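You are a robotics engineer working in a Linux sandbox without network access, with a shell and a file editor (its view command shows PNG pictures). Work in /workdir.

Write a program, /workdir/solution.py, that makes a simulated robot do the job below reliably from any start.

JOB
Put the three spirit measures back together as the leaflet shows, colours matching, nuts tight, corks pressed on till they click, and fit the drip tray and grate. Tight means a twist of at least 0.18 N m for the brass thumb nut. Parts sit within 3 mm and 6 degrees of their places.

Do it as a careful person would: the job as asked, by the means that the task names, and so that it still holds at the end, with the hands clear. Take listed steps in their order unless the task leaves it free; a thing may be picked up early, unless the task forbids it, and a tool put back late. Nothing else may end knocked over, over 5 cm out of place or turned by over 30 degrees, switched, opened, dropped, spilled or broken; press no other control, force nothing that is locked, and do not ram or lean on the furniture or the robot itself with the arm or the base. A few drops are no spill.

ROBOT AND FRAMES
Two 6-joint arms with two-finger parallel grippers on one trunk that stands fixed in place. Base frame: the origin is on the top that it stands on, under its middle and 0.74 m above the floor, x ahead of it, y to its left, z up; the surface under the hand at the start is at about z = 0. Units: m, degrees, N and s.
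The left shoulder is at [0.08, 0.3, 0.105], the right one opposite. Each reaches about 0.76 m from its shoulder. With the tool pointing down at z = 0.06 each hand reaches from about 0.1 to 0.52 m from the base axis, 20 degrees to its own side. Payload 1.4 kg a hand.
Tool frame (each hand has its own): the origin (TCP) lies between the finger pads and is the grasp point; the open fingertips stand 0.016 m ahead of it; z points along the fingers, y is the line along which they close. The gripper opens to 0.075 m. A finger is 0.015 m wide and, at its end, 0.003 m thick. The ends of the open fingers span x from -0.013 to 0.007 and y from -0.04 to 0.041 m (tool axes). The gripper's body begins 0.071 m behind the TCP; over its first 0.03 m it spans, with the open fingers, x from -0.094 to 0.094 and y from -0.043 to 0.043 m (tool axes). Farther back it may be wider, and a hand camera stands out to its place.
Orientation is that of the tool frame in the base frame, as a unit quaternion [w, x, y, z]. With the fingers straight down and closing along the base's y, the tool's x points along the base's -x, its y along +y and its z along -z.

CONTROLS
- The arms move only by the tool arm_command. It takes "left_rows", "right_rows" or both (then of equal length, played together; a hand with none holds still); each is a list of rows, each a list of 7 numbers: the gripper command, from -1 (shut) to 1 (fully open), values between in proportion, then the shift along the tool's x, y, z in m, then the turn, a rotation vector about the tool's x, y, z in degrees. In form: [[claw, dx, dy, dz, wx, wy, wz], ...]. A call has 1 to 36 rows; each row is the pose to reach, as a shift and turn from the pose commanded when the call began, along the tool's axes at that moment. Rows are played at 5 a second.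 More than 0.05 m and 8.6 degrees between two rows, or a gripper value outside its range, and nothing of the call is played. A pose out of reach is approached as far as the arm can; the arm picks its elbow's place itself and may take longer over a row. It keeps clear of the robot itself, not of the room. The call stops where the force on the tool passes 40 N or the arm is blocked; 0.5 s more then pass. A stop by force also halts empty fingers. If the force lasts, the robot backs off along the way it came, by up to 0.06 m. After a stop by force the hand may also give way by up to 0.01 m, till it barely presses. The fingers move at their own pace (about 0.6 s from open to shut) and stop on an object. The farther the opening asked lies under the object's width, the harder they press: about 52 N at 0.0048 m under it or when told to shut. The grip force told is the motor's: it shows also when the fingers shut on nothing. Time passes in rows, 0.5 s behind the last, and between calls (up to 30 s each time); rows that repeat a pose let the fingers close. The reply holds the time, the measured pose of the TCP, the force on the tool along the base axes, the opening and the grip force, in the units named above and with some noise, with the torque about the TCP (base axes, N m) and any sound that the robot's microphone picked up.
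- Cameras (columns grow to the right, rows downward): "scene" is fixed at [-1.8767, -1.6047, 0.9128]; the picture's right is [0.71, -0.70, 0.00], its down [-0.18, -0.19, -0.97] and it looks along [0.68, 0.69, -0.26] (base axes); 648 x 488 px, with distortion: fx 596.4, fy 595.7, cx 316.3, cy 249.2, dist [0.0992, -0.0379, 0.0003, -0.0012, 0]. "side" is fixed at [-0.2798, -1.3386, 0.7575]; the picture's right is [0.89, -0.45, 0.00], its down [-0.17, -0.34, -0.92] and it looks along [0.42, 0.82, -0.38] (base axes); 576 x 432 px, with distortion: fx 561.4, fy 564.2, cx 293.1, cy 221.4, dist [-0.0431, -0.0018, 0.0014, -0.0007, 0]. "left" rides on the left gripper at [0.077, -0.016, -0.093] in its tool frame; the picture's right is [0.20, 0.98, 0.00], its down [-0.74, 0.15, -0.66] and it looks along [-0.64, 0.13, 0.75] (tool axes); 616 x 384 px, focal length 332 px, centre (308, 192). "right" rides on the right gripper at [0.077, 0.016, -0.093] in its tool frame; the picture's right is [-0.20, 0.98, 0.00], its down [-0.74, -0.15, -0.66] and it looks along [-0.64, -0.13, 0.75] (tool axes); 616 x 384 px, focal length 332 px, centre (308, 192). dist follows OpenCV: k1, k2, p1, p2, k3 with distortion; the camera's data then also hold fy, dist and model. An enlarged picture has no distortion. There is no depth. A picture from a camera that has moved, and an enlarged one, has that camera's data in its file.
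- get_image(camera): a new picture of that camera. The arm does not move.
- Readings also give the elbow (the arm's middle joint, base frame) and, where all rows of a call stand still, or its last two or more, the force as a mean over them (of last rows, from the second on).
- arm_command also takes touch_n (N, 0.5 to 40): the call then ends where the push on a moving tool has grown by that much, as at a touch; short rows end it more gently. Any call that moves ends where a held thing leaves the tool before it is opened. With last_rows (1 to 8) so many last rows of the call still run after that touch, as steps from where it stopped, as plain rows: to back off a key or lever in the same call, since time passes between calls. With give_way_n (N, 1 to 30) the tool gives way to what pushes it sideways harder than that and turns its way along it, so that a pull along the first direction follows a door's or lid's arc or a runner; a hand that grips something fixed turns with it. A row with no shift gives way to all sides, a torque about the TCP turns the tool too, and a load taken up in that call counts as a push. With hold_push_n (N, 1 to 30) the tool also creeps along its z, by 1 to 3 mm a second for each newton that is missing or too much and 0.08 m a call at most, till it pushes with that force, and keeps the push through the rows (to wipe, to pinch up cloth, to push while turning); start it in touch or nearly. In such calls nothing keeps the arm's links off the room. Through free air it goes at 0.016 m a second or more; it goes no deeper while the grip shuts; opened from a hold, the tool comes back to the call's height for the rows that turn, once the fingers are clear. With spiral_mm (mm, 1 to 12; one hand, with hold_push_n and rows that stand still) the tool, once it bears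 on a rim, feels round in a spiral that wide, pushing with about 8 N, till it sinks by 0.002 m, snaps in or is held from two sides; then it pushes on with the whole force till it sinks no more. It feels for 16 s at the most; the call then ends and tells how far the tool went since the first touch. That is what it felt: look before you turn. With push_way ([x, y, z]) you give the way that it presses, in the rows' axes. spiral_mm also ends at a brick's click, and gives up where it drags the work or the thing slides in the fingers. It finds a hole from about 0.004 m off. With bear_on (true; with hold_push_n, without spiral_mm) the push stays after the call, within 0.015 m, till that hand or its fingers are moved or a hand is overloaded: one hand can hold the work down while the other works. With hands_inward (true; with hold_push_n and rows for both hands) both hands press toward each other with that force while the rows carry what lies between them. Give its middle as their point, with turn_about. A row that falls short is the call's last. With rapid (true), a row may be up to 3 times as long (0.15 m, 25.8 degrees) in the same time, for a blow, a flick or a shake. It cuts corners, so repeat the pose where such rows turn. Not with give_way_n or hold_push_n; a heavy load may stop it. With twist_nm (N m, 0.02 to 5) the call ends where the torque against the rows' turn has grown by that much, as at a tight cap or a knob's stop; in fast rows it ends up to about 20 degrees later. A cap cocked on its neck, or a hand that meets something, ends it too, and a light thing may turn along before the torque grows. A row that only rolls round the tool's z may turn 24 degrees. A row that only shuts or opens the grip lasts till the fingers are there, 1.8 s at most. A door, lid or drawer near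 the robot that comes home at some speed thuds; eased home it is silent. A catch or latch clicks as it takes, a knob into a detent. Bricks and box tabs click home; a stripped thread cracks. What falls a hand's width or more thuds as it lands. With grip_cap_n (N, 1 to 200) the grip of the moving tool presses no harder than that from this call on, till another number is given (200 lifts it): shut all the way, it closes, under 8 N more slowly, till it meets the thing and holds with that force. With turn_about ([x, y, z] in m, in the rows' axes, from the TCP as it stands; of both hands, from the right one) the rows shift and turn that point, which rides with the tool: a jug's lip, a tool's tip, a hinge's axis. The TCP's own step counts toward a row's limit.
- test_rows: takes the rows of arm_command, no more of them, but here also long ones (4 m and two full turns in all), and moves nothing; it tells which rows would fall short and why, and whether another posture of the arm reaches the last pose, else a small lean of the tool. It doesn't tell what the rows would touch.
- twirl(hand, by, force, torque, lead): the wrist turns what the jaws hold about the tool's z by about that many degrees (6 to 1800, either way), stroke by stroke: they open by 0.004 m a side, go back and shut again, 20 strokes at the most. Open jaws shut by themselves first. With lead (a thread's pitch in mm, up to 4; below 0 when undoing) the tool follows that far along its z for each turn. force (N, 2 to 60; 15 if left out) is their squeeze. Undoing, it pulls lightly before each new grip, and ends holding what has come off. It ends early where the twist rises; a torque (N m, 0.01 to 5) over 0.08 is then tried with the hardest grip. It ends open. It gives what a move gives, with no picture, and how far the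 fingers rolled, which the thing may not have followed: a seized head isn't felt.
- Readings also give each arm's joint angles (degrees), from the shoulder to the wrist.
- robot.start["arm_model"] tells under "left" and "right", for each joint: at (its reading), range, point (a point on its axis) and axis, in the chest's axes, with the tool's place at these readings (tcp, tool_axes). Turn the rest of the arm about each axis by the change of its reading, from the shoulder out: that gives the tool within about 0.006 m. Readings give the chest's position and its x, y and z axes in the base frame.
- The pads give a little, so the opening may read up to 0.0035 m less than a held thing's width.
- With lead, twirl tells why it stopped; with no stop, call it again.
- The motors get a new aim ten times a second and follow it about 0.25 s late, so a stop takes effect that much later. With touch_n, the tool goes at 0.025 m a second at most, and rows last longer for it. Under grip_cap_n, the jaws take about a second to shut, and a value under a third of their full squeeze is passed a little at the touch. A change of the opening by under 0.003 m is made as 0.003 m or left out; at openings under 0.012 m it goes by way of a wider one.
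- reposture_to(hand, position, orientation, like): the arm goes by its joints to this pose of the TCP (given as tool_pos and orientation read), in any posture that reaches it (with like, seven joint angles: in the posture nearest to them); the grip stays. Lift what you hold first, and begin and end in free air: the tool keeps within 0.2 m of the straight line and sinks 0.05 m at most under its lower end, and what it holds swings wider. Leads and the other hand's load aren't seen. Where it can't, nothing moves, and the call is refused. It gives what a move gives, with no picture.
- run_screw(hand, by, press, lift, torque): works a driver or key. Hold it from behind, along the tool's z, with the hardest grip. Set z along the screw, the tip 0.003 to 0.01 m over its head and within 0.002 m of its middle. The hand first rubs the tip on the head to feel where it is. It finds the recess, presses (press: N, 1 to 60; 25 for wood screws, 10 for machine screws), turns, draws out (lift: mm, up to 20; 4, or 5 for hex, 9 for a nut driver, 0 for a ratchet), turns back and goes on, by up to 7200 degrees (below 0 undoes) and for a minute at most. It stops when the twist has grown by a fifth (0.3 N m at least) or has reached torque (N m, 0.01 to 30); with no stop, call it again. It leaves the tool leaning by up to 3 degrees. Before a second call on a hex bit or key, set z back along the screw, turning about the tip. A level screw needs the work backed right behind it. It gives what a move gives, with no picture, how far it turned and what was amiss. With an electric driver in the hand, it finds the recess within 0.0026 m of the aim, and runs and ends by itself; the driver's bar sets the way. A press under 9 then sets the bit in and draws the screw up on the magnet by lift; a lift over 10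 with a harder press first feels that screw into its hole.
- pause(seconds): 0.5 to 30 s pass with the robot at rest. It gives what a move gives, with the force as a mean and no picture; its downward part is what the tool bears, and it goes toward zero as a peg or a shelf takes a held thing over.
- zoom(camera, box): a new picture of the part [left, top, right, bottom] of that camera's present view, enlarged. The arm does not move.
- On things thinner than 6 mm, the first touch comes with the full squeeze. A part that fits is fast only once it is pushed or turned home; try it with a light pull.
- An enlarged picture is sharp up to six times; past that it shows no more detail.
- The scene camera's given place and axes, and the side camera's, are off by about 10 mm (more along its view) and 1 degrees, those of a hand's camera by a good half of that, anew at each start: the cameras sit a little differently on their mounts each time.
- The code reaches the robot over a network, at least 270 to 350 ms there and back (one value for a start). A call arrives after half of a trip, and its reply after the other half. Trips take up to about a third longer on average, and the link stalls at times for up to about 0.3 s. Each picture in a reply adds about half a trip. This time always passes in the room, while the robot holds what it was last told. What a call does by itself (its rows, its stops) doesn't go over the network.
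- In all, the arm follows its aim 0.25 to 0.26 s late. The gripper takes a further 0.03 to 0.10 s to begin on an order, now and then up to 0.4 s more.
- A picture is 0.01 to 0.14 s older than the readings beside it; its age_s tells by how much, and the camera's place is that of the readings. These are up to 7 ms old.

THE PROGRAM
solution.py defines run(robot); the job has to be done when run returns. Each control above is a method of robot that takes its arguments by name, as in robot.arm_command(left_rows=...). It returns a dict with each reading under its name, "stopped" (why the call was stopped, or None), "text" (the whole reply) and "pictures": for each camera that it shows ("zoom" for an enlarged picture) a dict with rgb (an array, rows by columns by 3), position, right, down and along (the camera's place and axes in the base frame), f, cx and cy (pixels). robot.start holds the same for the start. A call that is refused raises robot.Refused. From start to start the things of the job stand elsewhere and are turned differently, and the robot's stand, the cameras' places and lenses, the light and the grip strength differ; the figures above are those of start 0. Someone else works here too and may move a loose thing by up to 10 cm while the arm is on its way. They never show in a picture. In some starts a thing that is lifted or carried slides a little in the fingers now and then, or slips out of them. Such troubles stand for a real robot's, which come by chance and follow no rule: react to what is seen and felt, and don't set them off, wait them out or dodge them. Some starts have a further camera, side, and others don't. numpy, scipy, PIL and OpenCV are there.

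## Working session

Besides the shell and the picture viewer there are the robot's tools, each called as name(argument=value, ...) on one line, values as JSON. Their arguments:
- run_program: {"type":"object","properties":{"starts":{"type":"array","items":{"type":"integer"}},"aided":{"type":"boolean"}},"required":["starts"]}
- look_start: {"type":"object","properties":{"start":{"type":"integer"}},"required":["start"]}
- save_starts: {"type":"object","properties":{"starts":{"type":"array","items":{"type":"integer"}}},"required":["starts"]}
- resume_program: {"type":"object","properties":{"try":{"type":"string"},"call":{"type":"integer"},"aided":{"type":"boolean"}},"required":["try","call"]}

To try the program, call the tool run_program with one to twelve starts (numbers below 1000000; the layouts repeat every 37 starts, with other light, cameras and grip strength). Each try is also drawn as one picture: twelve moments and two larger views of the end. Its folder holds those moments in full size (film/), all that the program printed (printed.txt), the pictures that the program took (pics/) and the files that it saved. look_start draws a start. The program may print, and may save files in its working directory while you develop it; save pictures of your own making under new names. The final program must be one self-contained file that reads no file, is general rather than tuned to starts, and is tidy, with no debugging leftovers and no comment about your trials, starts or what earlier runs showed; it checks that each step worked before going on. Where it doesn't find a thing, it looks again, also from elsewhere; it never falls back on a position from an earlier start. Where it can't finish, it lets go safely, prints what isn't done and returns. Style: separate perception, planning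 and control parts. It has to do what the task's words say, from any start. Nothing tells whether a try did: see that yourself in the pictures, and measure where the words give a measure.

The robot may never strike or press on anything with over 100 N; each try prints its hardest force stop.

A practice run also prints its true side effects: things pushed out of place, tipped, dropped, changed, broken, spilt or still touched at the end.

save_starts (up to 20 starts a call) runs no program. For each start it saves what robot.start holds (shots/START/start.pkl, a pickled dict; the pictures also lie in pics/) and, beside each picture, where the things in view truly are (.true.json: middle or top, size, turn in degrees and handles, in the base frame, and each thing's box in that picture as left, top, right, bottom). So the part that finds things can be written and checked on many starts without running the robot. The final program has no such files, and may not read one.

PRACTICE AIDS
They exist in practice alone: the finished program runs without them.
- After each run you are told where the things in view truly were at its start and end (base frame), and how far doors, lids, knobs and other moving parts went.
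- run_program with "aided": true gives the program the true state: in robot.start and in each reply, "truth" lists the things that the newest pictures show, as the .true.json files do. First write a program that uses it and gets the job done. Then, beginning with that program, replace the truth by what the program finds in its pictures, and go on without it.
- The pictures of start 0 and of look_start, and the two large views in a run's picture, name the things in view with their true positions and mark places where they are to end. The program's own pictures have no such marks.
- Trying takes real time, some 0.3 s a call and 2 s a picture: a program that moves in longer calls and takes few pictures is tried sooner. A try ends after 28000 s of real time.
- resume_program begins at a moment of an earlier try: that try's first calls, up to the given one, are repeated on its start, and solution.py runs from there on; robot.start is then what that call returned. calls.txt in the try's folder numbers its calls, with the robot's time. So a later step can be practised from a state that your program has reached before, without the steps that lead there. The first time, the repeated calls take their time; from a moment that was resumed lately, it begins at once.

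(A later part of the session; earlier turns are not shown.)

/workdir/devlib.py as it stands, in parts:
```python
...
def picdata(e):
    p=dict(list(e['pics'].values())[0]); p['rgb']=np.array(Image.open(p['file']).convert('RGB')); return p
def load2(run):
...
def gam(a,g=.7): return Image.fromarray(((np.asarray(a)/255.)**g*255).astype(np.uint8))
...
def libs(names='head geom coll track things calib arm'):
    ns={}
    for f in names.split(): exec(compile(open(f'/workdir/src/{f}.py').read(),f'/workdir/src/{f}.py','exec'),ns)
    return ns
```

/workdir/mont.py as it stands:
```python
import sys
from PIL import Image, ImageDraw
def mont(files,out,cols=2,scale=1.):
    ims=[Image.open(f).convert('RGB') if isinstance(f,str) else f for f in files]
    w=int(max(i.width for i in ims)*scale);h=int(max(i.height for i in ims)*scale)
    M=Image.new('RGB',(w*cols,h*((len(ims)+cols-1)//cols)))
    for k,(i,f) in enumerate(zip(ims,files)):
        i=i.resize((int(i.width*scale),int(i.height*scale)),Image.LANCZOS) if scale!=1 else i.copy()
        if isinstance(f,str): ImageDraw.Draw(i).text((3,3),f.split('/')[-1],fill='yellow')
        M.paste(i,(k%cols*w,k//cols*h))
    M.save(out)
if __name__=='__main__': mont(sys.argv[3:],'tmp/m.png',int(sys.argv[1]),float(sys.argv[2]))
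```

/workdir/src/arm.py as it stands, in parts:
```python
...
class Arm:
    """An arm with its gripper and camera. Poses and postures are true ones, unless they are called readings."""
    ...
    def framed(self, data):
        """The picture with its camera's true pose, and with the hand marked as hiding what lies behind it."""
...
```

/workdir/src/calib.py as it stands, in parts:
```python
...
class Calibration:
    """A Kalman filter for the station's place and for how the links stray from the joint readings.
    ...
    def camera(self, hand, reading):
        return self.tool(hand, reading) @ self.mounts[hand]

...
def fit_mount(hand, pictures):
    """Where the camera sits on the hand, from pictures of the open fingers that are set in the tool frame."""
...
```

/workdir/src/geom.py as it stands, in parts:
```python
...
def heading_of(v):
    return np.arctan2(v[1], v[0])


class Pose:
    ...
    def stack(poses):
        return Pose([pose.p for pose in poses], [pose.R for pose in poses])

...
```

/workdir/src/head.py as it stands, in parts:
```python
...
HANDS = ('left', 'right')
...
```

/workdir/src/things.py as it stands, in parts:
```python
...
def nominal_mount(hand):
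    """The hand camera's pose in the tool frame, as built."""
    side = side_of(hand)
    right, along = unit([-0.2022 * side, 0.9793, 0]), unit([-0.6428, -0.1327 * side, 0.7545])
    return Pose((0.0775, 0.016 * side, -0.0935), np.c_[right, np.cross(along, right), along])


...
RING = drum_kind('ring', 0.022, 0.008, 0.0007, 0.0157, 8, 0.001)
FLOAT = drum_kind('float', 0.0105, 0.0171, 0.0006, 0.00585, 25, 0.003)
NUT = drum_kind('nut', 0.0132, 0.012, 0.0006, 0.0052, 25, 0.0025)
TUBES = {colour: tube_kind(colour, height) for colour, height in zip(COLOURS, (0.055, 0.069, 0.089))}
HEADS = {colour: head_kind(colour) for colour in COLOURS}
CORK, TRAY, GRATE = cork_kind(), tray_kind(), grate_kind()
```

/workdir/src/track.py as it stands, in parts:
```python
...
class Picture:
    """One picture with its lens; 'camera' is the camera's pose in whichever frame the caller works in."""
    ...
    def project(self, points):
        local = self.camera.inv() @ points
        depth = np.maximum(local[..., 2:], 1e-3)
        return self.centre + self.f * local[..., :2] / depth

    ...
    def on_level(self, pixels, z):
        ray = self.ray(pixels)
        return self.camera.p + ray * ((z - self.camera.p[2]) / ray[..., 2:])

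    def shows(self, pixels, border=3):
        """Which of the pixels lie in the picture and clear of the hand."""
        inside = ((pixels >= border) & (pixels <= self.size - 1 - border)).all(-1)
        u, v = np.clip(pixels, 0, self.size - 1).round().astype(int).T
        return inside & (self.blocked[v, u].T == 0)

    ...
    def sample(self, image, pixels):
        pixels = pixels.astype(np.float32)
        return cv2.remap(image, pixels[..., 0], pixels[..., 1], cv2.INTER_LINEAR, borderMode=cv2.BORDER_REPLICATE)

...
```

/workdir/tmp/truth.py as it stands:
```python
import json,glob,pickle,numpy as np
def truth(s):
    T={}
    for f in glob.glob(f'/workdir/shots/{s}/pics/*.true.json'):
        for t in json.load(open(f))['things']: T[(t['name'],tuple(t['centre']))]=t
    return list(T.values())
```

run_program(starts=[0,38,39,40,41,42,44,46], aided=true)

```text
start 0: the program ran to its end; ended at 63 s after 36 calls; force stops 0; side effects: none; picture: runs/011_start0/film.png
truly, at the start (base frame, m): orange seal ring middle [0.464, -0.259, 0.004], turned 13.0 degrees; blue float middle [0.318, 0.267, 0.009], turned 101.0 degrees; red-banded sight tube middle [0.137, -0.072, 0.028], turned 174.0 degrees; red measure head middle [0.365, -0.374, 0.01], turned -139.0 degrees; orange seal ring middle [0.479, -0.179, 0.004], turned 2.0 degrees; blue float middle [0.245, 0.231, 0.009], turned 172.0 degrees; green-banded sight tube middle [0.517, -0.114, 0.035], turned 93.0 degrees; green measure head middle [0.166, -0.251, 0.01], turned -82.0 degrees; orange seal ring middle [0.247, 0.303, 0.004], turned 6.0 degrees; blue float middle [0.435, 0.158, 0.009], turned 101.0 degrees; yellow-banded sight tube middle [0.312, 0.049, 0.045], turned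 178.0 degrees; yellow measure head middle [0.18, -0.139, 0.01], turned -108.0 degrees; black drip tray middle [0.569, 0.113, 0.009], turned 59.0 degrees; steel drip grate middle [0.473, -0.464, 0.013], turned -106.0 degrees; brass thumb nut middle [0.159, -0.384, 0.006], turned -69.0 degrees; bottle cork middle [0.365, 0.036, 0.012], turned 90.0 degrees
truly, at the end (base frame, m): orange seal ring middle [0.464, -0.259, 0.004], turned 13.0 degrees; blue float middle [0.318, 0.267, 0.009], turned 101.0 degrees; red-banded sight tube middle [0.137, -0.072, 0.028], turned 174.0 degrees; red measure head middle [0.365, -0.374, 0.01], turned -139.0 degrees; orange seal ring middle [0.479, -0.179, 0.004], turned 2.0 degrees; blue float middle [0.245, 0.231, 0.009], turned 172.0 degrees; green-banded sight tube middle [0.517, -0.114, 0.035], turned 93.0 degrees; green measure head middle [0.166, -0.251, 0.01], turned -82.0 degrees; orange seal ring middle [0.247, 0.303, 0.004], turned 6.0 degrees; blue float middle [0.435, 0.158, 0.009], turned 101.0 degrees; yellow-banded sight tube middle [0.312, 0.049, 0.045], turned 178.0 degrees; yellow measure head middle [0.18, -0.139, 0.01], turned -108.0 degrees; black drip tray middle [0.569, 0.113, 0.009], turned 59.0 degrees; steel drip grate middle [0.473, -0.464, 0.013], turned -106.0 degrees; brass thumb nut middle [0.159, -0.384, 0.006], turned -69.0 degrees; bottle cork middle [0.365, 0.036, 0.012], turned 90.0 degrees

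start 38: the program ran to its end; ended at 64 s after 36 calls; force stops 0; side effects: none; picture: runs/011_start38/film.png
truly, at the start (base frame, m): orange seal ring middle [0.09, -0.104, 0.004], turned 135.0 degrees; red-banded sight tube middle [0.368, 0.04, 0.028], turned 126.0 degrees; red measure head middle [0.206, -0.44, 0.01], turned -129.0 degrees; orange seal ring middle [0.165, -0.161, 0.004], turned 163.0 degrees; blue float middle [0.367, 0.13, 0.009], turned 170.0 degrees; green-banded sight tube middle [0.266, 0.126, 0.035], turned 3.0 degrees; green measure head middle [0.29, -0.364, 0.01], turned 40.0 degrees; orange seal ring middle [0.172, 0.069, 0.004], turned -62.0 degrees; blue float middle [0.622, 0.109, 0.009], turned 157.0 degrees; yellow-banded sight tube middle [0.441, -0.251, 0.045], turned -22.0 degrees; yellow measure head middle [0.345, -0.618, 0.01], turned 171.0 degrees; black drip tray middle [0.559, -0.008, 0.009], turned 35.0 degrees; steel drip grate middle [0.445, -0.425, 0.013], turned -90.0 degrees; brass thumb nut middle [0.109, -0.451, 0.006], turned 103.0 degrees; bottle cork middle [0.116, -0.545, 0.012], turned -166.0 degrees; brass thumb nut middle [0.383, -0.376, 0.006], turned -116.0 degrees
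truly, at the end (base frame, m): orange seal ring middle [0.09, -0.104, 0.004], turned 135.0 degrees; red-banded sight tube middle [0.368, 0.04, 0.028], turned 126.0 degrees; red measure head middle [0.206, -0.44, 0.01], turned -129.0 degrees; blue float middle [0.367, 0.13, 0.009], turned 170.0 degrees; green-banded sight tube middle [0.266, 0.126, 0.035], turned 3.0 degrees; green measure head middle [0.29, -0.364, 0.01], turned 40.0 degrees; orange seal ring middle [0.172, 0.069, 0.004], turned -62.0 degrees; yellow-banded sight tube middle [0.441, -0.251, 0.045], turned -22.0 degrees; yellow measure head middle [0.345, -0.618, 0.01], turned 171.0 degrees; black drip tray middle [0.559, -0.008, 0.009], turned 35.0 degrees; steel drip grate middle [0.445, -0.425, 0.013], turned -90.0 degrees; brass thumb nut middle [0.109, -0.451, 0.006], turned 103.0 degrees; bottle cork middle [0.116, -0.545, 0.012], turned -166.0 degrees; brass thumb nut middle [0.383, -0.376, 0.006], turned -116.0 degrees; bottle cork middle [0.335, -0.46, 0.012], turned -55.0 degrees; brass thumb nut middle [0.38, -0.323, 0.006], turned -54.0 degrees

start 39: the program ran to its end; ended at 60 s after 36 calls; force stops 0; side effects: none; picture: runs/011_start39/film.png
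truly, at the start (base frame, m): orange seal ring middle [0.439, 0.233, 0.004], turned -136.0 degrees; blue float middle [0.512, 0.235, 0.009], turned -105.0 degrees; red-banded sight tube middle [0.176, -0.138, 0.028], turned 19.0 degrees; red measure head middle [0.255, -0.342, 0.01], turned 57.0 degrees; orange seal ring middle [0.154, 0.044, 0.004], turned 83.0 degrees; green-banded sight tube middle [0.341, 0.092, 0.035], turned 78.0 degrees; green measure head middle [0.5, -0.15, 0.01], turned -63.0 degrees; orange seal ring middle [0.264, 0.055, 0.004], turned -108.0 degrees; blue float middle [0.137, 0.107, 0.009], turned -65.0 degrees; yellow-banded sight tube middle [0.351, 0.158, 0.045], turned -139.0 degrees; yellow measure head middle [0.117, -0.49, 0.01], turned -99.0 degrees; black drip tray middle [0.611, 0.056, 0.009], turned 179.0 degrees; steel drip grate middle [0.435, -0.478, 0.013], turned -99.0 degrees; brass thumb nut middle [0.282, -0.417, 0.006], turned -52.0 degrees; bottle cork middle [0.153, -0.197, 0.012], turned 137.0 degrees; brass thumb nut middle [0.426, -0.169, 0.006], turned 76.0 degrees
truly, at the end (base frame, m): orange seal ring middle [0.439, 0.233, 0.004], turned -136.0 degrees; blue float middle [0.512, 0.235, 0.009], turned -105.0 degrees; red-banded sight tube middle [0.176, -0.138, 0.028], turned 19.0 degrees; red measure head middle [0.255, -0.342, 0.01], turned 57.0 degrees; orange seal ring middle [0.154, 0.044, 0.004], turned 83.0 degrees; blue float middle [0.443, -0.071, 0.009], turned -83.0 degrees; green-banded sight tube middle [0.341, 0.092, 0.035], turned 78.0 degrees; green measure head middle [0.5, -0.15, 0.01], turned -63.0 degrees; orange seal ring middle [0.264, 0.055, 0.004], turned -108.0 degrees;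 blue float middle [0.137, 0.107, 0.009], turned -65.0 degrees; yellow-banded sight tube middle [0.351, 0.158, 0.045], turned -139.0 degrees; yellow measure head middle [0.117, -0.49, 0.01], turned -99.0 degrees; black drip tray middle [0.611, 0.056, 0.009], turned 179.0 degrees; steel drip grate middle [0.435, -0.478, 0.013], turned -99.0 degrees; brass thumb nut middle [0.282, -0.417, 0.006], turned -52.0 degrees; bottle cork middle [0.153, -0.197, 0.012], turned 137.0 degrees

start 40: the program ran to its end; ended at 62 s after 36 calls; force stops 0; side effects: none; picture: runs/011_start40/film.png
truly, at the start (base frame, m): orange seal ring middle [0.196, -0.191, 0.004], turned -75.0 degrees; blue float middle [0.163, -0.089, 0.009], turned 62.0 degrees; red-banded sight tube middle [0.129, 0.013, 0.028], turned 4.0 degrees; red measure head middle [0.404, -0.518, 0.01], turned -123.0 degrees; orange seal ring middle [0.079, -0.046, 0.004], turned -149.0 degrees; green-banded sight tube middle [0.155, 0.098, 0.035], turned 115.0 degrees; green measure head middle [0.371, -0.006, 0.01], turned -5.0 degrees; orange seal ring middle [0.082, 0.145, 0.004], turned -150.0 degrees; blue float middle [-0.136, -0.032, 0.009], turned 21.0 degrees; yellow-banded sight tube middle [0.408, 0.094, 0.045], turned 84.0 degrees; yellow measure head middle [0.5, -0.468, 0.01], turned 140.0 degrees; black drip tray middle [0.259, 0.239, 0.009], turned -1.0 degrees; steel drip grate middle [0.245, -0.393, 0.013], turned -142.0 degrees; bottle cork middle [0.427, -0.075, 0.012], turned -13.0 degrees; brass thumb nut middle [0.238, -0.28, 0.006], turned 90.0 degrees; bottle cork middle [0.49, -0.152, 0.012], turned -98.0 degrees
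truly, at the end (base frame, m): orange seal ring middle [0.196, -0.191, 0.004], turned -75.0 degrees; blue float middle [0.163, -0.089, 0.009], turned 62.0 degrees; red-banded sight tube middle [0.129, 0.013, 0.028], turned 4.0 degrees; red measure head middle [0.404, -0.518, 0.01], turned -123.0 degrees; orange seal ring middle [0.079, -0.046, 0.004], turned -149.0 degrees; blue float middle [-0.057, -0.042, 0.009], turned -49.0 degrees; green-banded sight tube middle [0.155, 0.098, 0.035], turned 115.0 degrees; green measure head middle [0.371, -0.006, 0.01], turned -5.0 degrees; orange seal ring middle [0.082, 0.145, 0.004], turned -150.0 degrees; yellow-banded sight tube middle [0.408, 0.094, 0.045], turned 84.0 degrees; yellow measure head middle [0.5, -0.468, 0.01], turned 140.0 degrees; black drip tray middle [0.259, 0.239, 0.009], turned -1.0 degrees; steel drip grate middle [0.245, -0.393, 0.013], turned -142.0 degrees; brass thumb nut middle [0.308, 0.03, 0.006], turned -38.0 degrees; bottle cork middle [0.427, -0.075, 0.012], turned -13.0 degrees; brass thumb nut middle [0.238, -0.28, 0.006], turned 90.0 degrees

start 41: the program ran to its end; ended at 61 s after 36 calls; force stops 0; side effects: none; picture: runs/011_start41/film.png
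truly, at the start (base frame, m): orange seal ring middle [0.413, 0.115, 0.004], turned -104.0 degrees; blue float middle [0.506, 0.09, 0.009], turned 154.0 degrees; red-banded sight tube middle [0.357, 0.349, 0.028], turned 31.0 degrees; red measure head middle [0.299, -0.048, 0.01], turned 96.0 degrees; green-banded sight tube middle [0.43, 0.342, 0.035], turned -59.0 degrees; green measure head middle [0.167, 0.218, 0.01], turned -155.0 degrees; orange seal ring middle [0.114, 0.561, 0.004], turned -72.0 degrees; yellow-banded sight tube middle [0.292, 0.507, 0.045], turned -24.0 degrees; yellow measure head middle [0.124, 0.042, 0.01], turned 67.0 degrees; black drip tray middle [0.591, 0.224, 0.009], turned -95.0 degrees; steel drip grate middle [0.457, -0.086, 0.013], turned -95.0 degrees; brass thumb nut middle [0.48, 0.195, 0.006], turned -102.0 degrees; brass thumb nut middle [0.459, -0.236, 0.006], turned 84.0 degrees; bottle cork middle [0.184, -0.142, 0.012], turned -99.0 degrees; brass thumb nut middle [0.1, -0.148, 0.006], turned -13.0 degrees; bottle cork middle [0.281, -0.139, 0.012], turned 168.0 degrees
truly, at the end (base frame, m): blue float middle [0.506, 0.09, 0.009], turned 154.0 degrees; red-banded sight tube middle [0.357, 0.349, 0.028], turned 31.0 degrees; red measure head middle [0.299, -0.048, 0.01], turned 96.0 degrees; orange seal ring middle [0.177, 0.382, 0.004], turned -27.0 degrees; blue float middle [0.244, 0.319, 0.009], turned -111.0 degrees; green-banded sight tube middle [0.43, 0.342, 0.035], turned -59.0 degrees; green measure head middle [0.167, 0.218, 0.01], turned -155.0 degrees; orange seal ring middle [0.114, 0.561, 0.004], turned -72.0 degrees; blue float middle [0.275, 0.367, 0.009], turned 0.0 degrees; yellow-banded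 sight tube middle [0.292, 0.507, 0.045], turned -24.0 degrees; yellow measure head middle [0.124, 0.042, 0.01], turned 67.0 degrees; black drip tray middle [0.591, 0.224, 0.009], turned -95.0 degrees; steel drip grate middle [0.457, -0.086, 0.013], turned -95.0 degrees; brass thumb nut middle [0.48, 0.195, 0.006], turned -102.0 degrees; bottle cork middle [0.284, -0.239, 0.012], turned -56.0 degrees; brass thumb nut middle [0.459, -0.236, 0.006], turned 84.0 degrees

start 42: the program ran to its end; ended at 59 s after 36 calls; force stops 0; side effects: none; picture: runs/011_start42/film.png
truly, at the start (base frame, m): orange seal ring middle [0.244, 0.586, 0.004], turned 66.0 degrees; blue float middle [0.455, 0.119, 0.009], turned 86.0 degrees; red-banded sight tube middle [0.393, 0.388, 0.028], turned -110.0 degrees; red measure head middle [0.118, -0.067, 0.01], turned -33.0 degrees; orange seal ring middle [0.174, 0.134, 0.004], turned 119.0 degrees; blue float middle [0.221, 0.313, 0.009], turned -92.0 degrees; green-banded sight tube middle [0.618, 0.185, 0.035], turned 14.0 degrees; green measure head middle [0.262, -0.022, 0.01], turned -26.0 degrees; orange seal ring middle [0.21, 0.502, 0.004], turned -144.0 degrees; blue float middle [0.587, 0.284, 0.009], turned -65.0 degrees; yellow-banded sight tube middle [0.334, 0.532, 0.045], turned 2.0 degrees; yellow measure head middle [0.226, -0.096, 0.01], turned 135.0 degrees; black drip tray middle [0.619, 0.447, 0.009], turned 138.0 degrees; steel drip grate middle [0.467, -0.213, 0.013], turned -85.0 degrees; brass thumb nut middle [0.397, 0.017, 0.006], turned 147.0 degrees; bottle cork middle [0.077, 0.092, 0.012], turned -122.0 degrees
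truly, at the end (base frame, m): orange seal ring middle [0.244, 0.586, 0.004], turned 66.0 degrees; red-banded sight tube middle [0.393, 0.388, 0.028], turned -110.0 degrees; red measure head middle [0.118, -0.067, 0.01], turned -33.0 degrees; orange seal ring middle [0.174, 0.134, 0.004], turned 119.0 degrees; blue float middle [0.221, 0.313, 0.009], turned -92.0 degrees; green-banded sight tube middle [0.618, 0.185, 0.035], turned 14.0 degrees; green measure head middle [0.262, -0.022, 0.01], turned -26.0 degrees; orange seal ring middle [0.21, 0.502, 0.004], turned -144.0 degrees; yellow-banded sight tube middle [0.334, 0.532, 0.045], turned 2.0 degrees; yellow measure head middle [0.226, -0.096, 0.01], turned 135.0 degrees; black drip tray middle [0.619, 0.447, 0.009], turned 138.0 degrees; steel drip grate middle [0.467, -0.213, 0.013], turned -85.0 degrees; brass thumb nut middle [0.397, 0.017, 0.006], turned 147.0 degrees; bottle cork middle [0.077, 0.092, 0.012], turned -122.0 degrees; brass thumb nut middle [0.218, -0.187, 0.006], turned 113.0 degrees; bottle cork middle [0.307, -0.129, 0.012], turned -105.0 degrees

start 44: the program ran to its end; ended at 62 s after 36 calls; force stops 0; side effects: none; picture: runs/011_start44/film.png
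truly, at the start (base frame, m): orange seal ring middle [0.231, 0.296, 0.004], turned -148.0 degrees; blue float middle [0.186, 0.468, 0.009], turned 76.0 degrees; red-banded sight tube middle [0.448, 0.468, 0.028], turned -79.0 degrees; red measure head middle [0.069, -0.156, 0.01], turned -2.0 degrees; orange seal ring middle [0.07, 0.083, 0.004], turned 86.0 degrees; blue float middle [-0.027, 0.322, 0.009], turned 74.0 degrees; green-banded sight tube middle [0.183, 0.553, 0.035], turned -167.0 degrees; green measure head middle [0.441, 0.056, 0.01], turned -88.0 degrees; orange seal ring middle [0.121, 0.209, 0.004], turned -2.0 degrees; yellow-banded sight tube middle [0.361, 0.406, 0.045], turned 82.0 degrees; yellow measure head middle [0.322, -0.138, 0.01], turned -74.0 degrees; black drip tray middle [0.487, 0.23, 0.009], turned 129.0 degrees; steel drip grate middle [0.398, -0.094, 0.013], turned -95.0 degrees; brass thumb nut middle [0.459, -0.326, 0.006], turned -116.0 degrees; bottle cork middle [0.082, 0.017, 0.012], turned -77.0 degrees; brass thumb nut middle [0.37, -0.34, 0.006], turned -126.0 degrees
truly, at the end (base frame, m): orange seal ring middle [0.231, 0.296, 0.004], turned -148.0 degrees; blue float middle [0.186, 0.468, 0.009], turned 76.0 degrees; red-banded sight tube middle [0.448, 0.468, 0.028], turned -79.0 degrees; red measure head middle [0.069, -0.156, 0.01], turned -2.0 degrees; orange seal ring middle [0.07, 0.083, 0.004], turned 86.0 degrees; blue float middle [-0.027, 0.322, 0.009], turned 74.0 degrees; green-banded sight tube middle [0.183, 0.553, 0.035], turned -167.0 degrees; green measure head middle [0.441, 0.056, 0.01], turned -88.0 degrees; orange seal ring middle [0.121, 0.209, 0.004], turned -2.0 degrees; blue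 float middle [0.193, 0.375, 0.009], turned -142.0 degrees; yellow-banded sight tube middle [0.361, 0.406, 0.045], turned 82.0 degrees; yellow measure head middle [0.322, -0.138, 0.01], turned -74.0 degrees; black drip tray middle [0.487, 0.23, 0.009], turned 129.0 degrees; steel drip grate middle [0.398, -0.094, 0.013], turned -95.0 degrees; brass thumb nut middle [0.459, -0.326, 0.006], turned -116.0 degrees; bottle cork middle [0.082, 0.017, 0.012], turned -77.0 degrees

start 46: the program ran to its end; ended at 62 s after 36 calls; force stops 0; side effects: none; picture: runs/011_start46/film.png
truly, at the start (base frame, m): orange seal ring middle [0.177, 0.106, 0.004], turned 126.0 degrees; blue float middle [0.156, 0.525, 0.009], turned 105.0 degrees; orange seal ring middle [0.579, 0.326, 0.004], turned 126.0 degrees; blue float middle [0.469, 0.388, 0.009], turned 146.0 degrees; green-banded sight tube middle [0.341, 0.368, 0.035], turned -127.0 degrees; green measure head middle [0.452, 0.082, 0.01], turned 28.0 degrees; orange seal ring middle [0.163, 0.446, 0.004], turned 172.0 degrees; blue float middle [0.456, 0.299, 0.009], turned 72.0 degrees; yellow-banded sight tube middle [0.473, 0.169, 0.045], turned 149.0 degrees; yellow measure head middle [0.334, -0.04, 0.01], turned -108.0 degrees; black drip tray middle [0.468, 0.521, 0.009], turned 19.0 degrees; steel drip grate middle [0.436, -0.229, 0.013], turned -85.0 degrees; brass thumb nut middle [0.278, -0.117, 0.006], turned -156.0 degrees; bottle cork middle [0.536, 0.239, 0.012], turned -91.0 degrees; brass thumb nut middle [0.207, -0.121, 0.006], turned -38.0 degrees; bottle cork middle [0.102, 0.054, 0.012], turned -139.0 degrees
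truly, at the end (base frame, m): orange seal ring middle [0.177, 0.106, 0.004], turned 126.0 degrees; blue float middle [0.156, 0.525, 0.009], turned 105.0 degrees; red-banded sight tube middle [0.158, 0.317, 0.028], turned -164.0 degrees; red measure head middle [0.339, -0.212, 0.01], turned -169.0 degrees; orange seal ring middle [0.579, 0.326, 0.004], turned 126.0 degrees; blue float middle [0.469, 0.388, 0.009], turned 146.0 degrees; green-banded sight tube middle [0.341, 0.368, 0.035], turned -127.0 degrees; green measure head middle [0.452, 0.082, 0.01], turned 28.0 degrees; orange seal ring middle [0.163, 0.446, 0.004], turned 172.0 degrees; blue float middle [0.456, 0.299, 0.009], turned 72.0 degrees; yellow-banded sight tube middle [0.473, 0.169, 0.045], turned 149.0 degrees; yellow measure head middle [0.334, -0.04, 0.01], turned -108.0 degrees; black drip tray middle [0.468, 0.521, 0.009], turned 19.0 degrees; steel drip grate middle [0.436, -0.229, 0.013], turned -85.0 degrees; brass thumb nut middle [0.278, -0.117, 0.006], turned -156.0 degrees; bottle cork middle [0.536, 0.239, 0.012], turned -91.0 degrees
```

```bash
cd /workdir
cat > tmp/sv.py <<'E'
import sys;sys.path.insert(0,'/workdir');sys.path.insert(0,'/workdir/tmp')
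from devlib import *
globals().update(libs(os.environ.get('LIBS','head geom coll track things calib arm')))
from truth import truth
RUNS=[f'runs/011_start{s}' for s in (0,38,39,40,41,42,44,46)]
def survey(run):
    L=load2(run);cal=Calibration();P=[]
    class R: start=L[0]['last']
    arms={h:Arm(R,h,cal) for h in HANDS}
    for e in L:
        if e.get('pics'):
            h=e['args']['camera'];a=arms[h];a.reply=e['last']
            if e['tag']=='mount': cal.mounts[h]=fit_mount(h,[Picture(picdata(e),nominal_mount(h))])
            elif e['tag']=='survey': P.append(a.framed(picdata(e)))
    return cal,P
def layout(run): return int(run.split('start')[1])%37
if __name__=='__main__':
    I=[]
    gx,gy=np.meshgrid(np.arange(.8,-.3,-.0025),np.arange(.9,-.9,-.0025),indexing='ij');G=np.stack([gx,gy,0*gx],-1)
    for run in RUNS[:6]:
        cal,P=survey(run);out=np.zeros(gx.shape+(3,),np.uint8);best=np.full(gx.shape,9.)
        for p in P:
            px=p.project(G);ok=p.shows(px);d=np.linalg.norm(G-p.camera.p,axis=-1);ok&=d<best
            out[ok]=p.sample(p.rgb,px)[ok];best[ok]=d[ok]
        I.append(gam(out))
    mont(I,'tmp/m.png',3,.9)
E
python3 tmp/sv.py
```

```text
(no output)
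```

View /workdir/tmp/m.png

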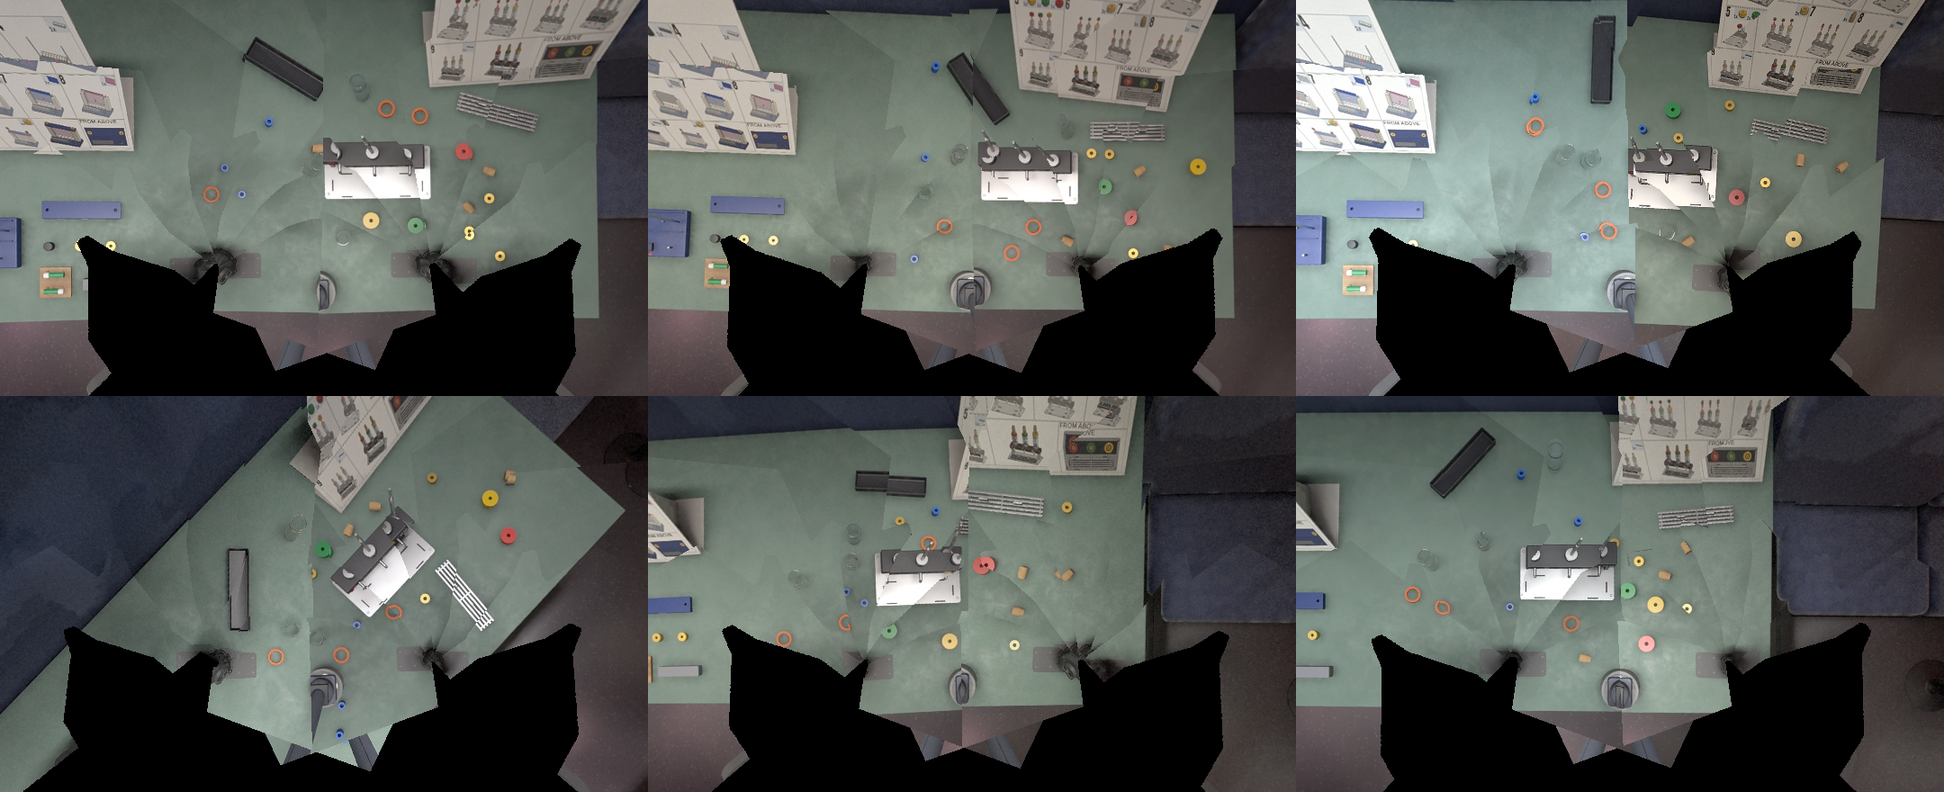

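```bash
cd /workdir && cat > tmp/a.py <<'E'
from sv import *
I=[]
for run in RUNS:
    cal,P=survey(run)
    for h in HANDS:
        ps=[p for p in P if p.hand==h]
        T=[np.log(cv2.GaussianBlur(p.rgb.astype(np.float32),(0,0),1)+5) for p in ps]
        C=[t[...,::2]-t[...,1:2] for t in T]
        allc=np.vstack([c[(p.blocked==0)] for c,p in zip(C,ps)])
        m=np.array([-.25,-.13])
        for r in(.16,.12,.1): m=np.median(allc[np.linalg.norm(allc-m,axis=1)<r],axis=0)
        sel=np.linalg.norm(allc-m,axis=1)<.12
        print(run[-7:],h,m,allc[sel].std(0),[np.median(c[np.linalg.norm(c-m,axis=2)<.1],axis=0).round(2).tolist() for c in C[::2]],[int(np.median(p.rgb[np.linalg.norm(c-m,axis=2)<.1][:,1])) for c,p in zip(C,ps)])
        if run in RUNS[1:7]:
            k=1 if h=='left' else 0
            I.append(gam(ps[k].rgb));d=C[k]-m
            I.append(Image.fromarray(np.clip(np.dstack([128+d[...,0]*700,128+0*d[...,0],128+d[...,1]*700]),0,255).astype(np.uint8)))
mont(I[:16],'tmp/m.png',4,.8)
E
cd tmp; python3 a.py; mv tmp/m.png m.png 2>/dev/null; cd ..; ls -la tmp/m.png
```

```text
-rw-r--r-- 1 agent agent 1823047 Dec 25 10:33 tmp/m.pngTraceback (most recent call last):
  File "/workdir/tmp/a.py", line 4, in <module>
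    cal,P=survey(run)
          ~~~~~~^^^^^
  File "/workdir/tmp/sv.py", line 7, in survey
    L=load2(run);cal=Calibration();P=[]
  File "/workdir/devlib.py", line 28, in load2
    D=pickle.load(open(run+'/log.pkl','rb'));F=sorted((f for f in glob.glob(run+'/pics/*.png') if not os.path.basename(f).startswith('000_')),key=lambda f:int(os.path.basename(f).split('_')[0]))
                  ~~~~^^^^^^^^^^^^^^^^^^^^^
FileNotFoundError: [Errno 2] No such file or directory: 'runs/011_start0/log.pkl'
```

```bash
cd /workdir && python3 tmp/a.py
```

```text
_start0 left [-0.1358 -0.108 ] [0.0191 0.0123] [[-0.14000000059604645, -0.10999999940395355], [-0.14000000059604645, -0.10999999940395355], [-0.12999999523162842, -0.10999999940395355]] [93, 97, 102, 91, 103, 111]
_start0 right [-0.1328 -0.1175] [0.0206 0.0121] [[-0.14000000059604645, -0.11999999731779099], [-0.12999999523162842, -0.11999999731779099], [-0.12999999523162842, -0.11999999731779099]] [102, 99, 95, 89, 78, 88]
start38 left [-0.1212 -0.1447] [0.0186 0.0121] [[-0.11999999731779099, -0.14000000059604645], [-0.11999999731779099, -0.14000000059604645], [-0.11999999731779099, -0.14000000059604645]] [106, 106, 106, 95, 105, 109]
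start38 right [-0.1058 -0.131 ] [0.0203 0.0123] [[-0.10999999940395355, -0.12999999523162842], [-0.10000000149011612, -0.12999999523162842], [-0.10000000149011612, -0.12999999523162842]] [92, 99, 92, 83, 77, 85]
start39 left [-0.197  -0.0532] [0.0185 0.0112] [[-0.20000000298023224, -0.05000000074505806], [-0.20000000298023224, -0.05000000074505806], [-0.1899999976158142, -0.05000000074505806]] [138, 136, 129, 144, 165, 164]
start39 right [-0.1151 -0.1379] [0.0206 0.0127] [[-0.11999999731779099, -0.14000000059604645], [-0.11999999731779099, -0.14000000059604645], [-0.10999999940395355, -0.14000000059604645]] [103, 99, 89, 81, 82, 88]
start40 left [-0.1551 -0.0994] [0.0216 0.0153] [[-0.15000000596046448, -0.10000000149011612], [-0.15000000596046448, -0.10000000149011612], [-0.1599999964237213, -0.10000000149011612]] [125, 114, 106, 84, 83, 76]
start40 right [-0.1427 -0.0891] [0.0201 0.0128] [[-0.14000000059604645, -0.09000000357627869], [-0.14000000059604645, -0.09000000357627869], [-0.14000000059604645, -0.09000000357627869]] [95, 84, 91, 80, 91, 100]
start41 left [-0.1388 -0.1247] [0.0197 0.0127] [[-0.14000000059604645, -0.12999999523162842], [-0.14000000059604645, -0.11999999731779099], [-0.14000000059604645, -0.11999999731779099]] [96, 86, 100, 82, 99, 107]
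start41 right [-0.1489 -0.139 ] [0.0221 0.0137] [[-0.15000000596046448, -0.14000000059604645], [-0.15000000596046448, -0.14000000059604645], [-0.15000000596046448, -0.14000000059604645]] [104, 96, 110, 98, 86, 96]
start42 left [-0.1839 -0.0996] [0.0185 0.0115] [[-0.18000000715255737, -0.10000000149011612], [-0.1899999976158142, -0.10000000149011612], [-0.18000000715255737, -0.10000000149011612]] [102, 87, 101, 88, 105, 106]
start42 right [-0.1484 -0.1132] [0.0218 0.0132] [[-0.15000000596046448, -0.10999999940395355], [-0.15000000596046448, -0.10999999940395355], [-0.14000000059604645, -0.10999999940395355]] [127, 114, 104, 108, 106, 104]
start44 left [-0.1119 -0.1317] [0.0192 0.0113] [[-0.10999999940395355, -0.12999999523162842], [-0.10999999940395355, -0.12999999523162842], [-0.10999999940395355, -0.12999999523162842]] [99, 87, 75, 77, 96, 105]
start44 right [-0.102  -0.1325] [0.0215 0.0122] [[-0.10999999940395355, -0.12999999523162842], [-0.10000000149011612, -0.12999999523162842], [-0.10000000149011612, -0.12999999523162842]] [106, 93, 98, 82, 86, 94]
start46 left [-0.1029 -0.1683] [0.0203 0.0141] [[-0.10000000149011612, -0.17000000178813934], [-0.10999999940395355, -0.17000000178813934], [-0.10000000149011612, -0.17000000178813934]] [104, 98, 90, 100, 107, 112]
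start46 right [-0.1426 -0.1267] [0.0197 0.011 ] [[-0.15000000596046448, -0.12999999523162842], [-0.14000000059604645, -0.12999999523162842], [-0.14000000059604645, -0.11999999731779099]] [116, 109, 108, 108, 91, 109]
```

View /workdir/tmp/m.png

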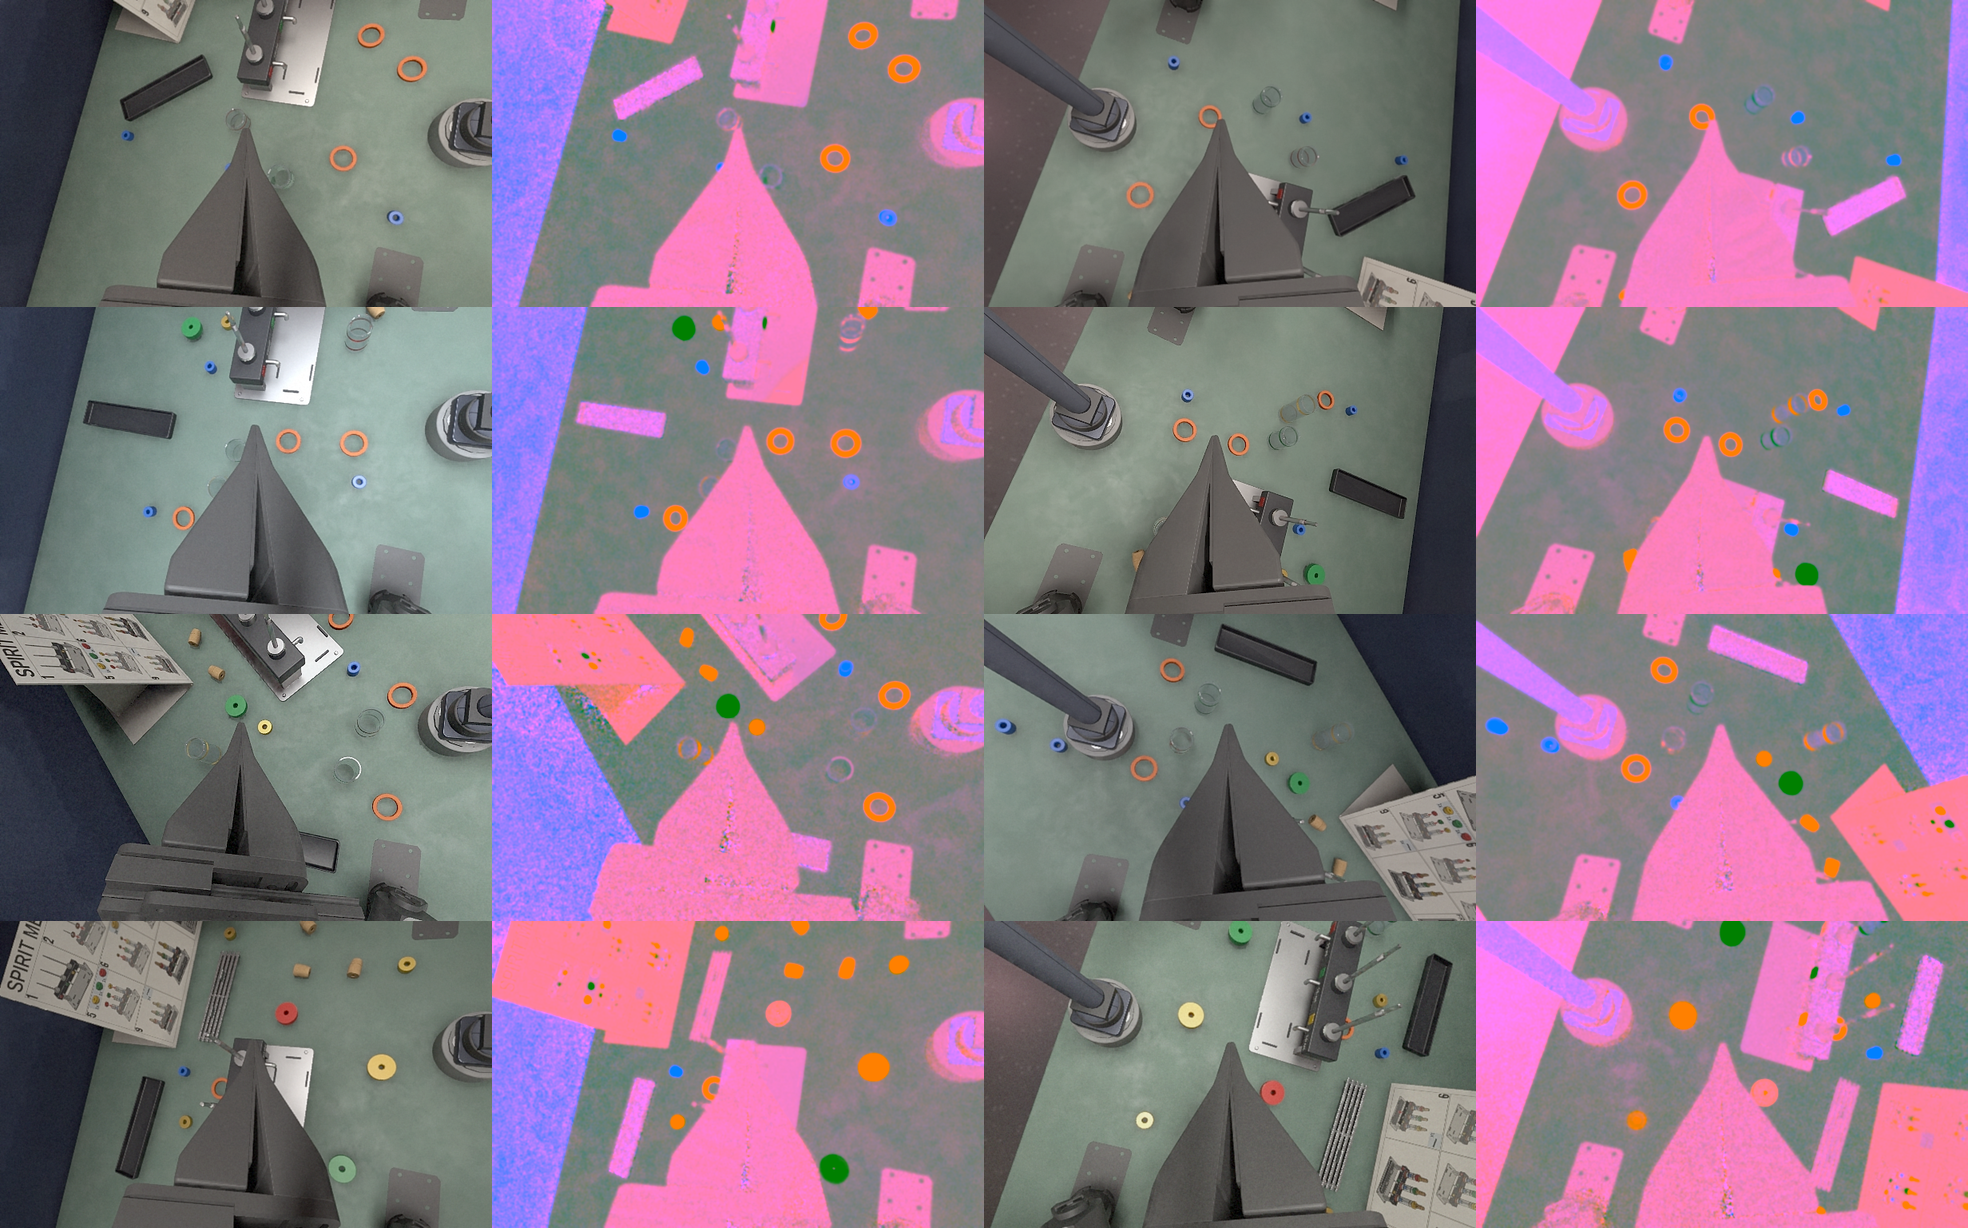

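```bash
cd /workdir && cat > tmp/a.py <<'E'
from sv import *
import collections
I=[];S=collections.defaultdict(list)
for run in RUNS:
    cal,P=survey(run);TR=truth(layout(run))
    for h in HANDS:
        ps=[p for p in P if p.hand==h]
        T=[np.log(cv2.GaussianBlur(p.rgb.astype(np.float32),(0,0),1)+5) for p in ps]
        C=[t[...,::2]-t[...,1:2] for t in T]
        allc=np.vstack([c[(p.blocked==0)] for c,p in zip(C,ps)])
        m=np.array([-.14,-.12])
        for r in(.1,.08,.06): m=np.median(allc[np.linalg.norm(allc-m,axis=1)<r],axis=0)
        for k,(p,c) in enumerate(zip(ps,C)):
            d=c-m
            S['hand'].append((*np.median(d[330:350,300:330].reshape(-1,2),axis=0),0,0))
            w=d-(.17,.11);fg=(np.linalg.norm(d,axis=2)>.12)&(np.linalg.norm(w,axis=2)>.2)&(p.blocked==0)
            n,lab,st,cen=cv2.connectedComponentsWithStats(fg.astype(np.uint8))
            for i in range(1,n):
                if not 60<st[i,4]<2500: continue
                g=p.on_level(cen[i],.01);t=min(TR,key=lambda t:np.linalg.norm(g-t['centre']))
                if np.linalg.norm(g-t['centre'])<.03:
                    x=np.median(w[lab==i],axis=0);S[t['name']].append((*x,np.degrees(heading_of(x)),np.linalg.norm(x)))
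            if k==(1 if h=='left' else 0) and run in RUNS[1:7]:
                t=p.tone;dog=cv2.GaussianBlur(t,(0,0),.6)-cv2.GaussianBlur(t,(0,0),2.5)
                e=np.linalg.norm(dog,axis=2)
                solid=cv2.morphologyEx(((np.linalg.norm(d,axis=2)>.1)|(p.blocked>0)).astype(np.uint8),cv2.MORPH_OPEN,np.ones((6,6),np.uint8))
                free=(cv2.dilate(solid,np.ones((11,11),np.uint8))==0).astype(np.float32)
                med=np.median(e[free>0]);E=cv2.GaussianBlur(np.minimum(e-med,.04)*free,(0,0),9)
                I.append(gam(p.rgb));I.append(Image.fromarray(np.clip(np.dstack([E*15000,E*15000,(1-free)*90]),0,255).astype(np.uint8)))
for k,v in S.items():
    v=np.array(v);print(k,len(v),'a,b',np.median(v[:,:2],0).round(2),'hue',np.percentile(v[:,2],[0,3,50,97,100]).round(0),'sat',np.percentile(v[:,3],[0,3,50,97]).round(2))
mont(I[:16],'tmp/m.png',4,.7)
E
python3 tmp/a.py
```

```text
hand 96 a,b [0.19 0.1 ] hue [0. 0. 0. 0. 0.] sat [0. 0. 0. 0.]
bottle cork 37 a,b [ 0.23 -0.39] hue [-64. -62. -60. -58. -58.] sat [0.31 0.43 0.46 0.48]
blue float 59 a,b [-0.44  0.5 ] hue [117. 118. 131. 135. 137.] sat [0.25 0.36 0.68 0.81]
yellow measure head 34 a,b [ 0.2  -1.08] hue [-83. -82. -81. -73. -73.] sat [0.52 0.52 1.1  1.66]
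orange seal ring 76 a,b [ 0.55 -0.41] hue [-64. -41. -36. -33. -32.] sat [0.33 0.6  0.68 0.87]
green measure head 35 a,b [-0.73 -0.53] hue [-147. -147. -144. -141. -141.] sat [0.41 0.47 0.9  1.15]
red measure head 28 a,b [ 0.93 -0.07] hue [-8. -7. -4. -3. -3.] sat [0.4  0.49 0.93 1.32]
brass thumb nut 53 a,b [ 0.17 -0.67] hue [-95. -94. -76. -73. -30.] sat [0.28 0.31 0.7  0.81]
green-banded sight tube 6 a,b [-0.36 -0.21] hue [-152. -152. -149.  -28.   -7.] sat [0.4  0.4  0.42 0.5 ]
red-banded sight tube 1 a,b [ 0.34 -0.08] hue [-14. -14. -14. -14. -14.] sat [0.35 0.35 0.35 0.35]
```

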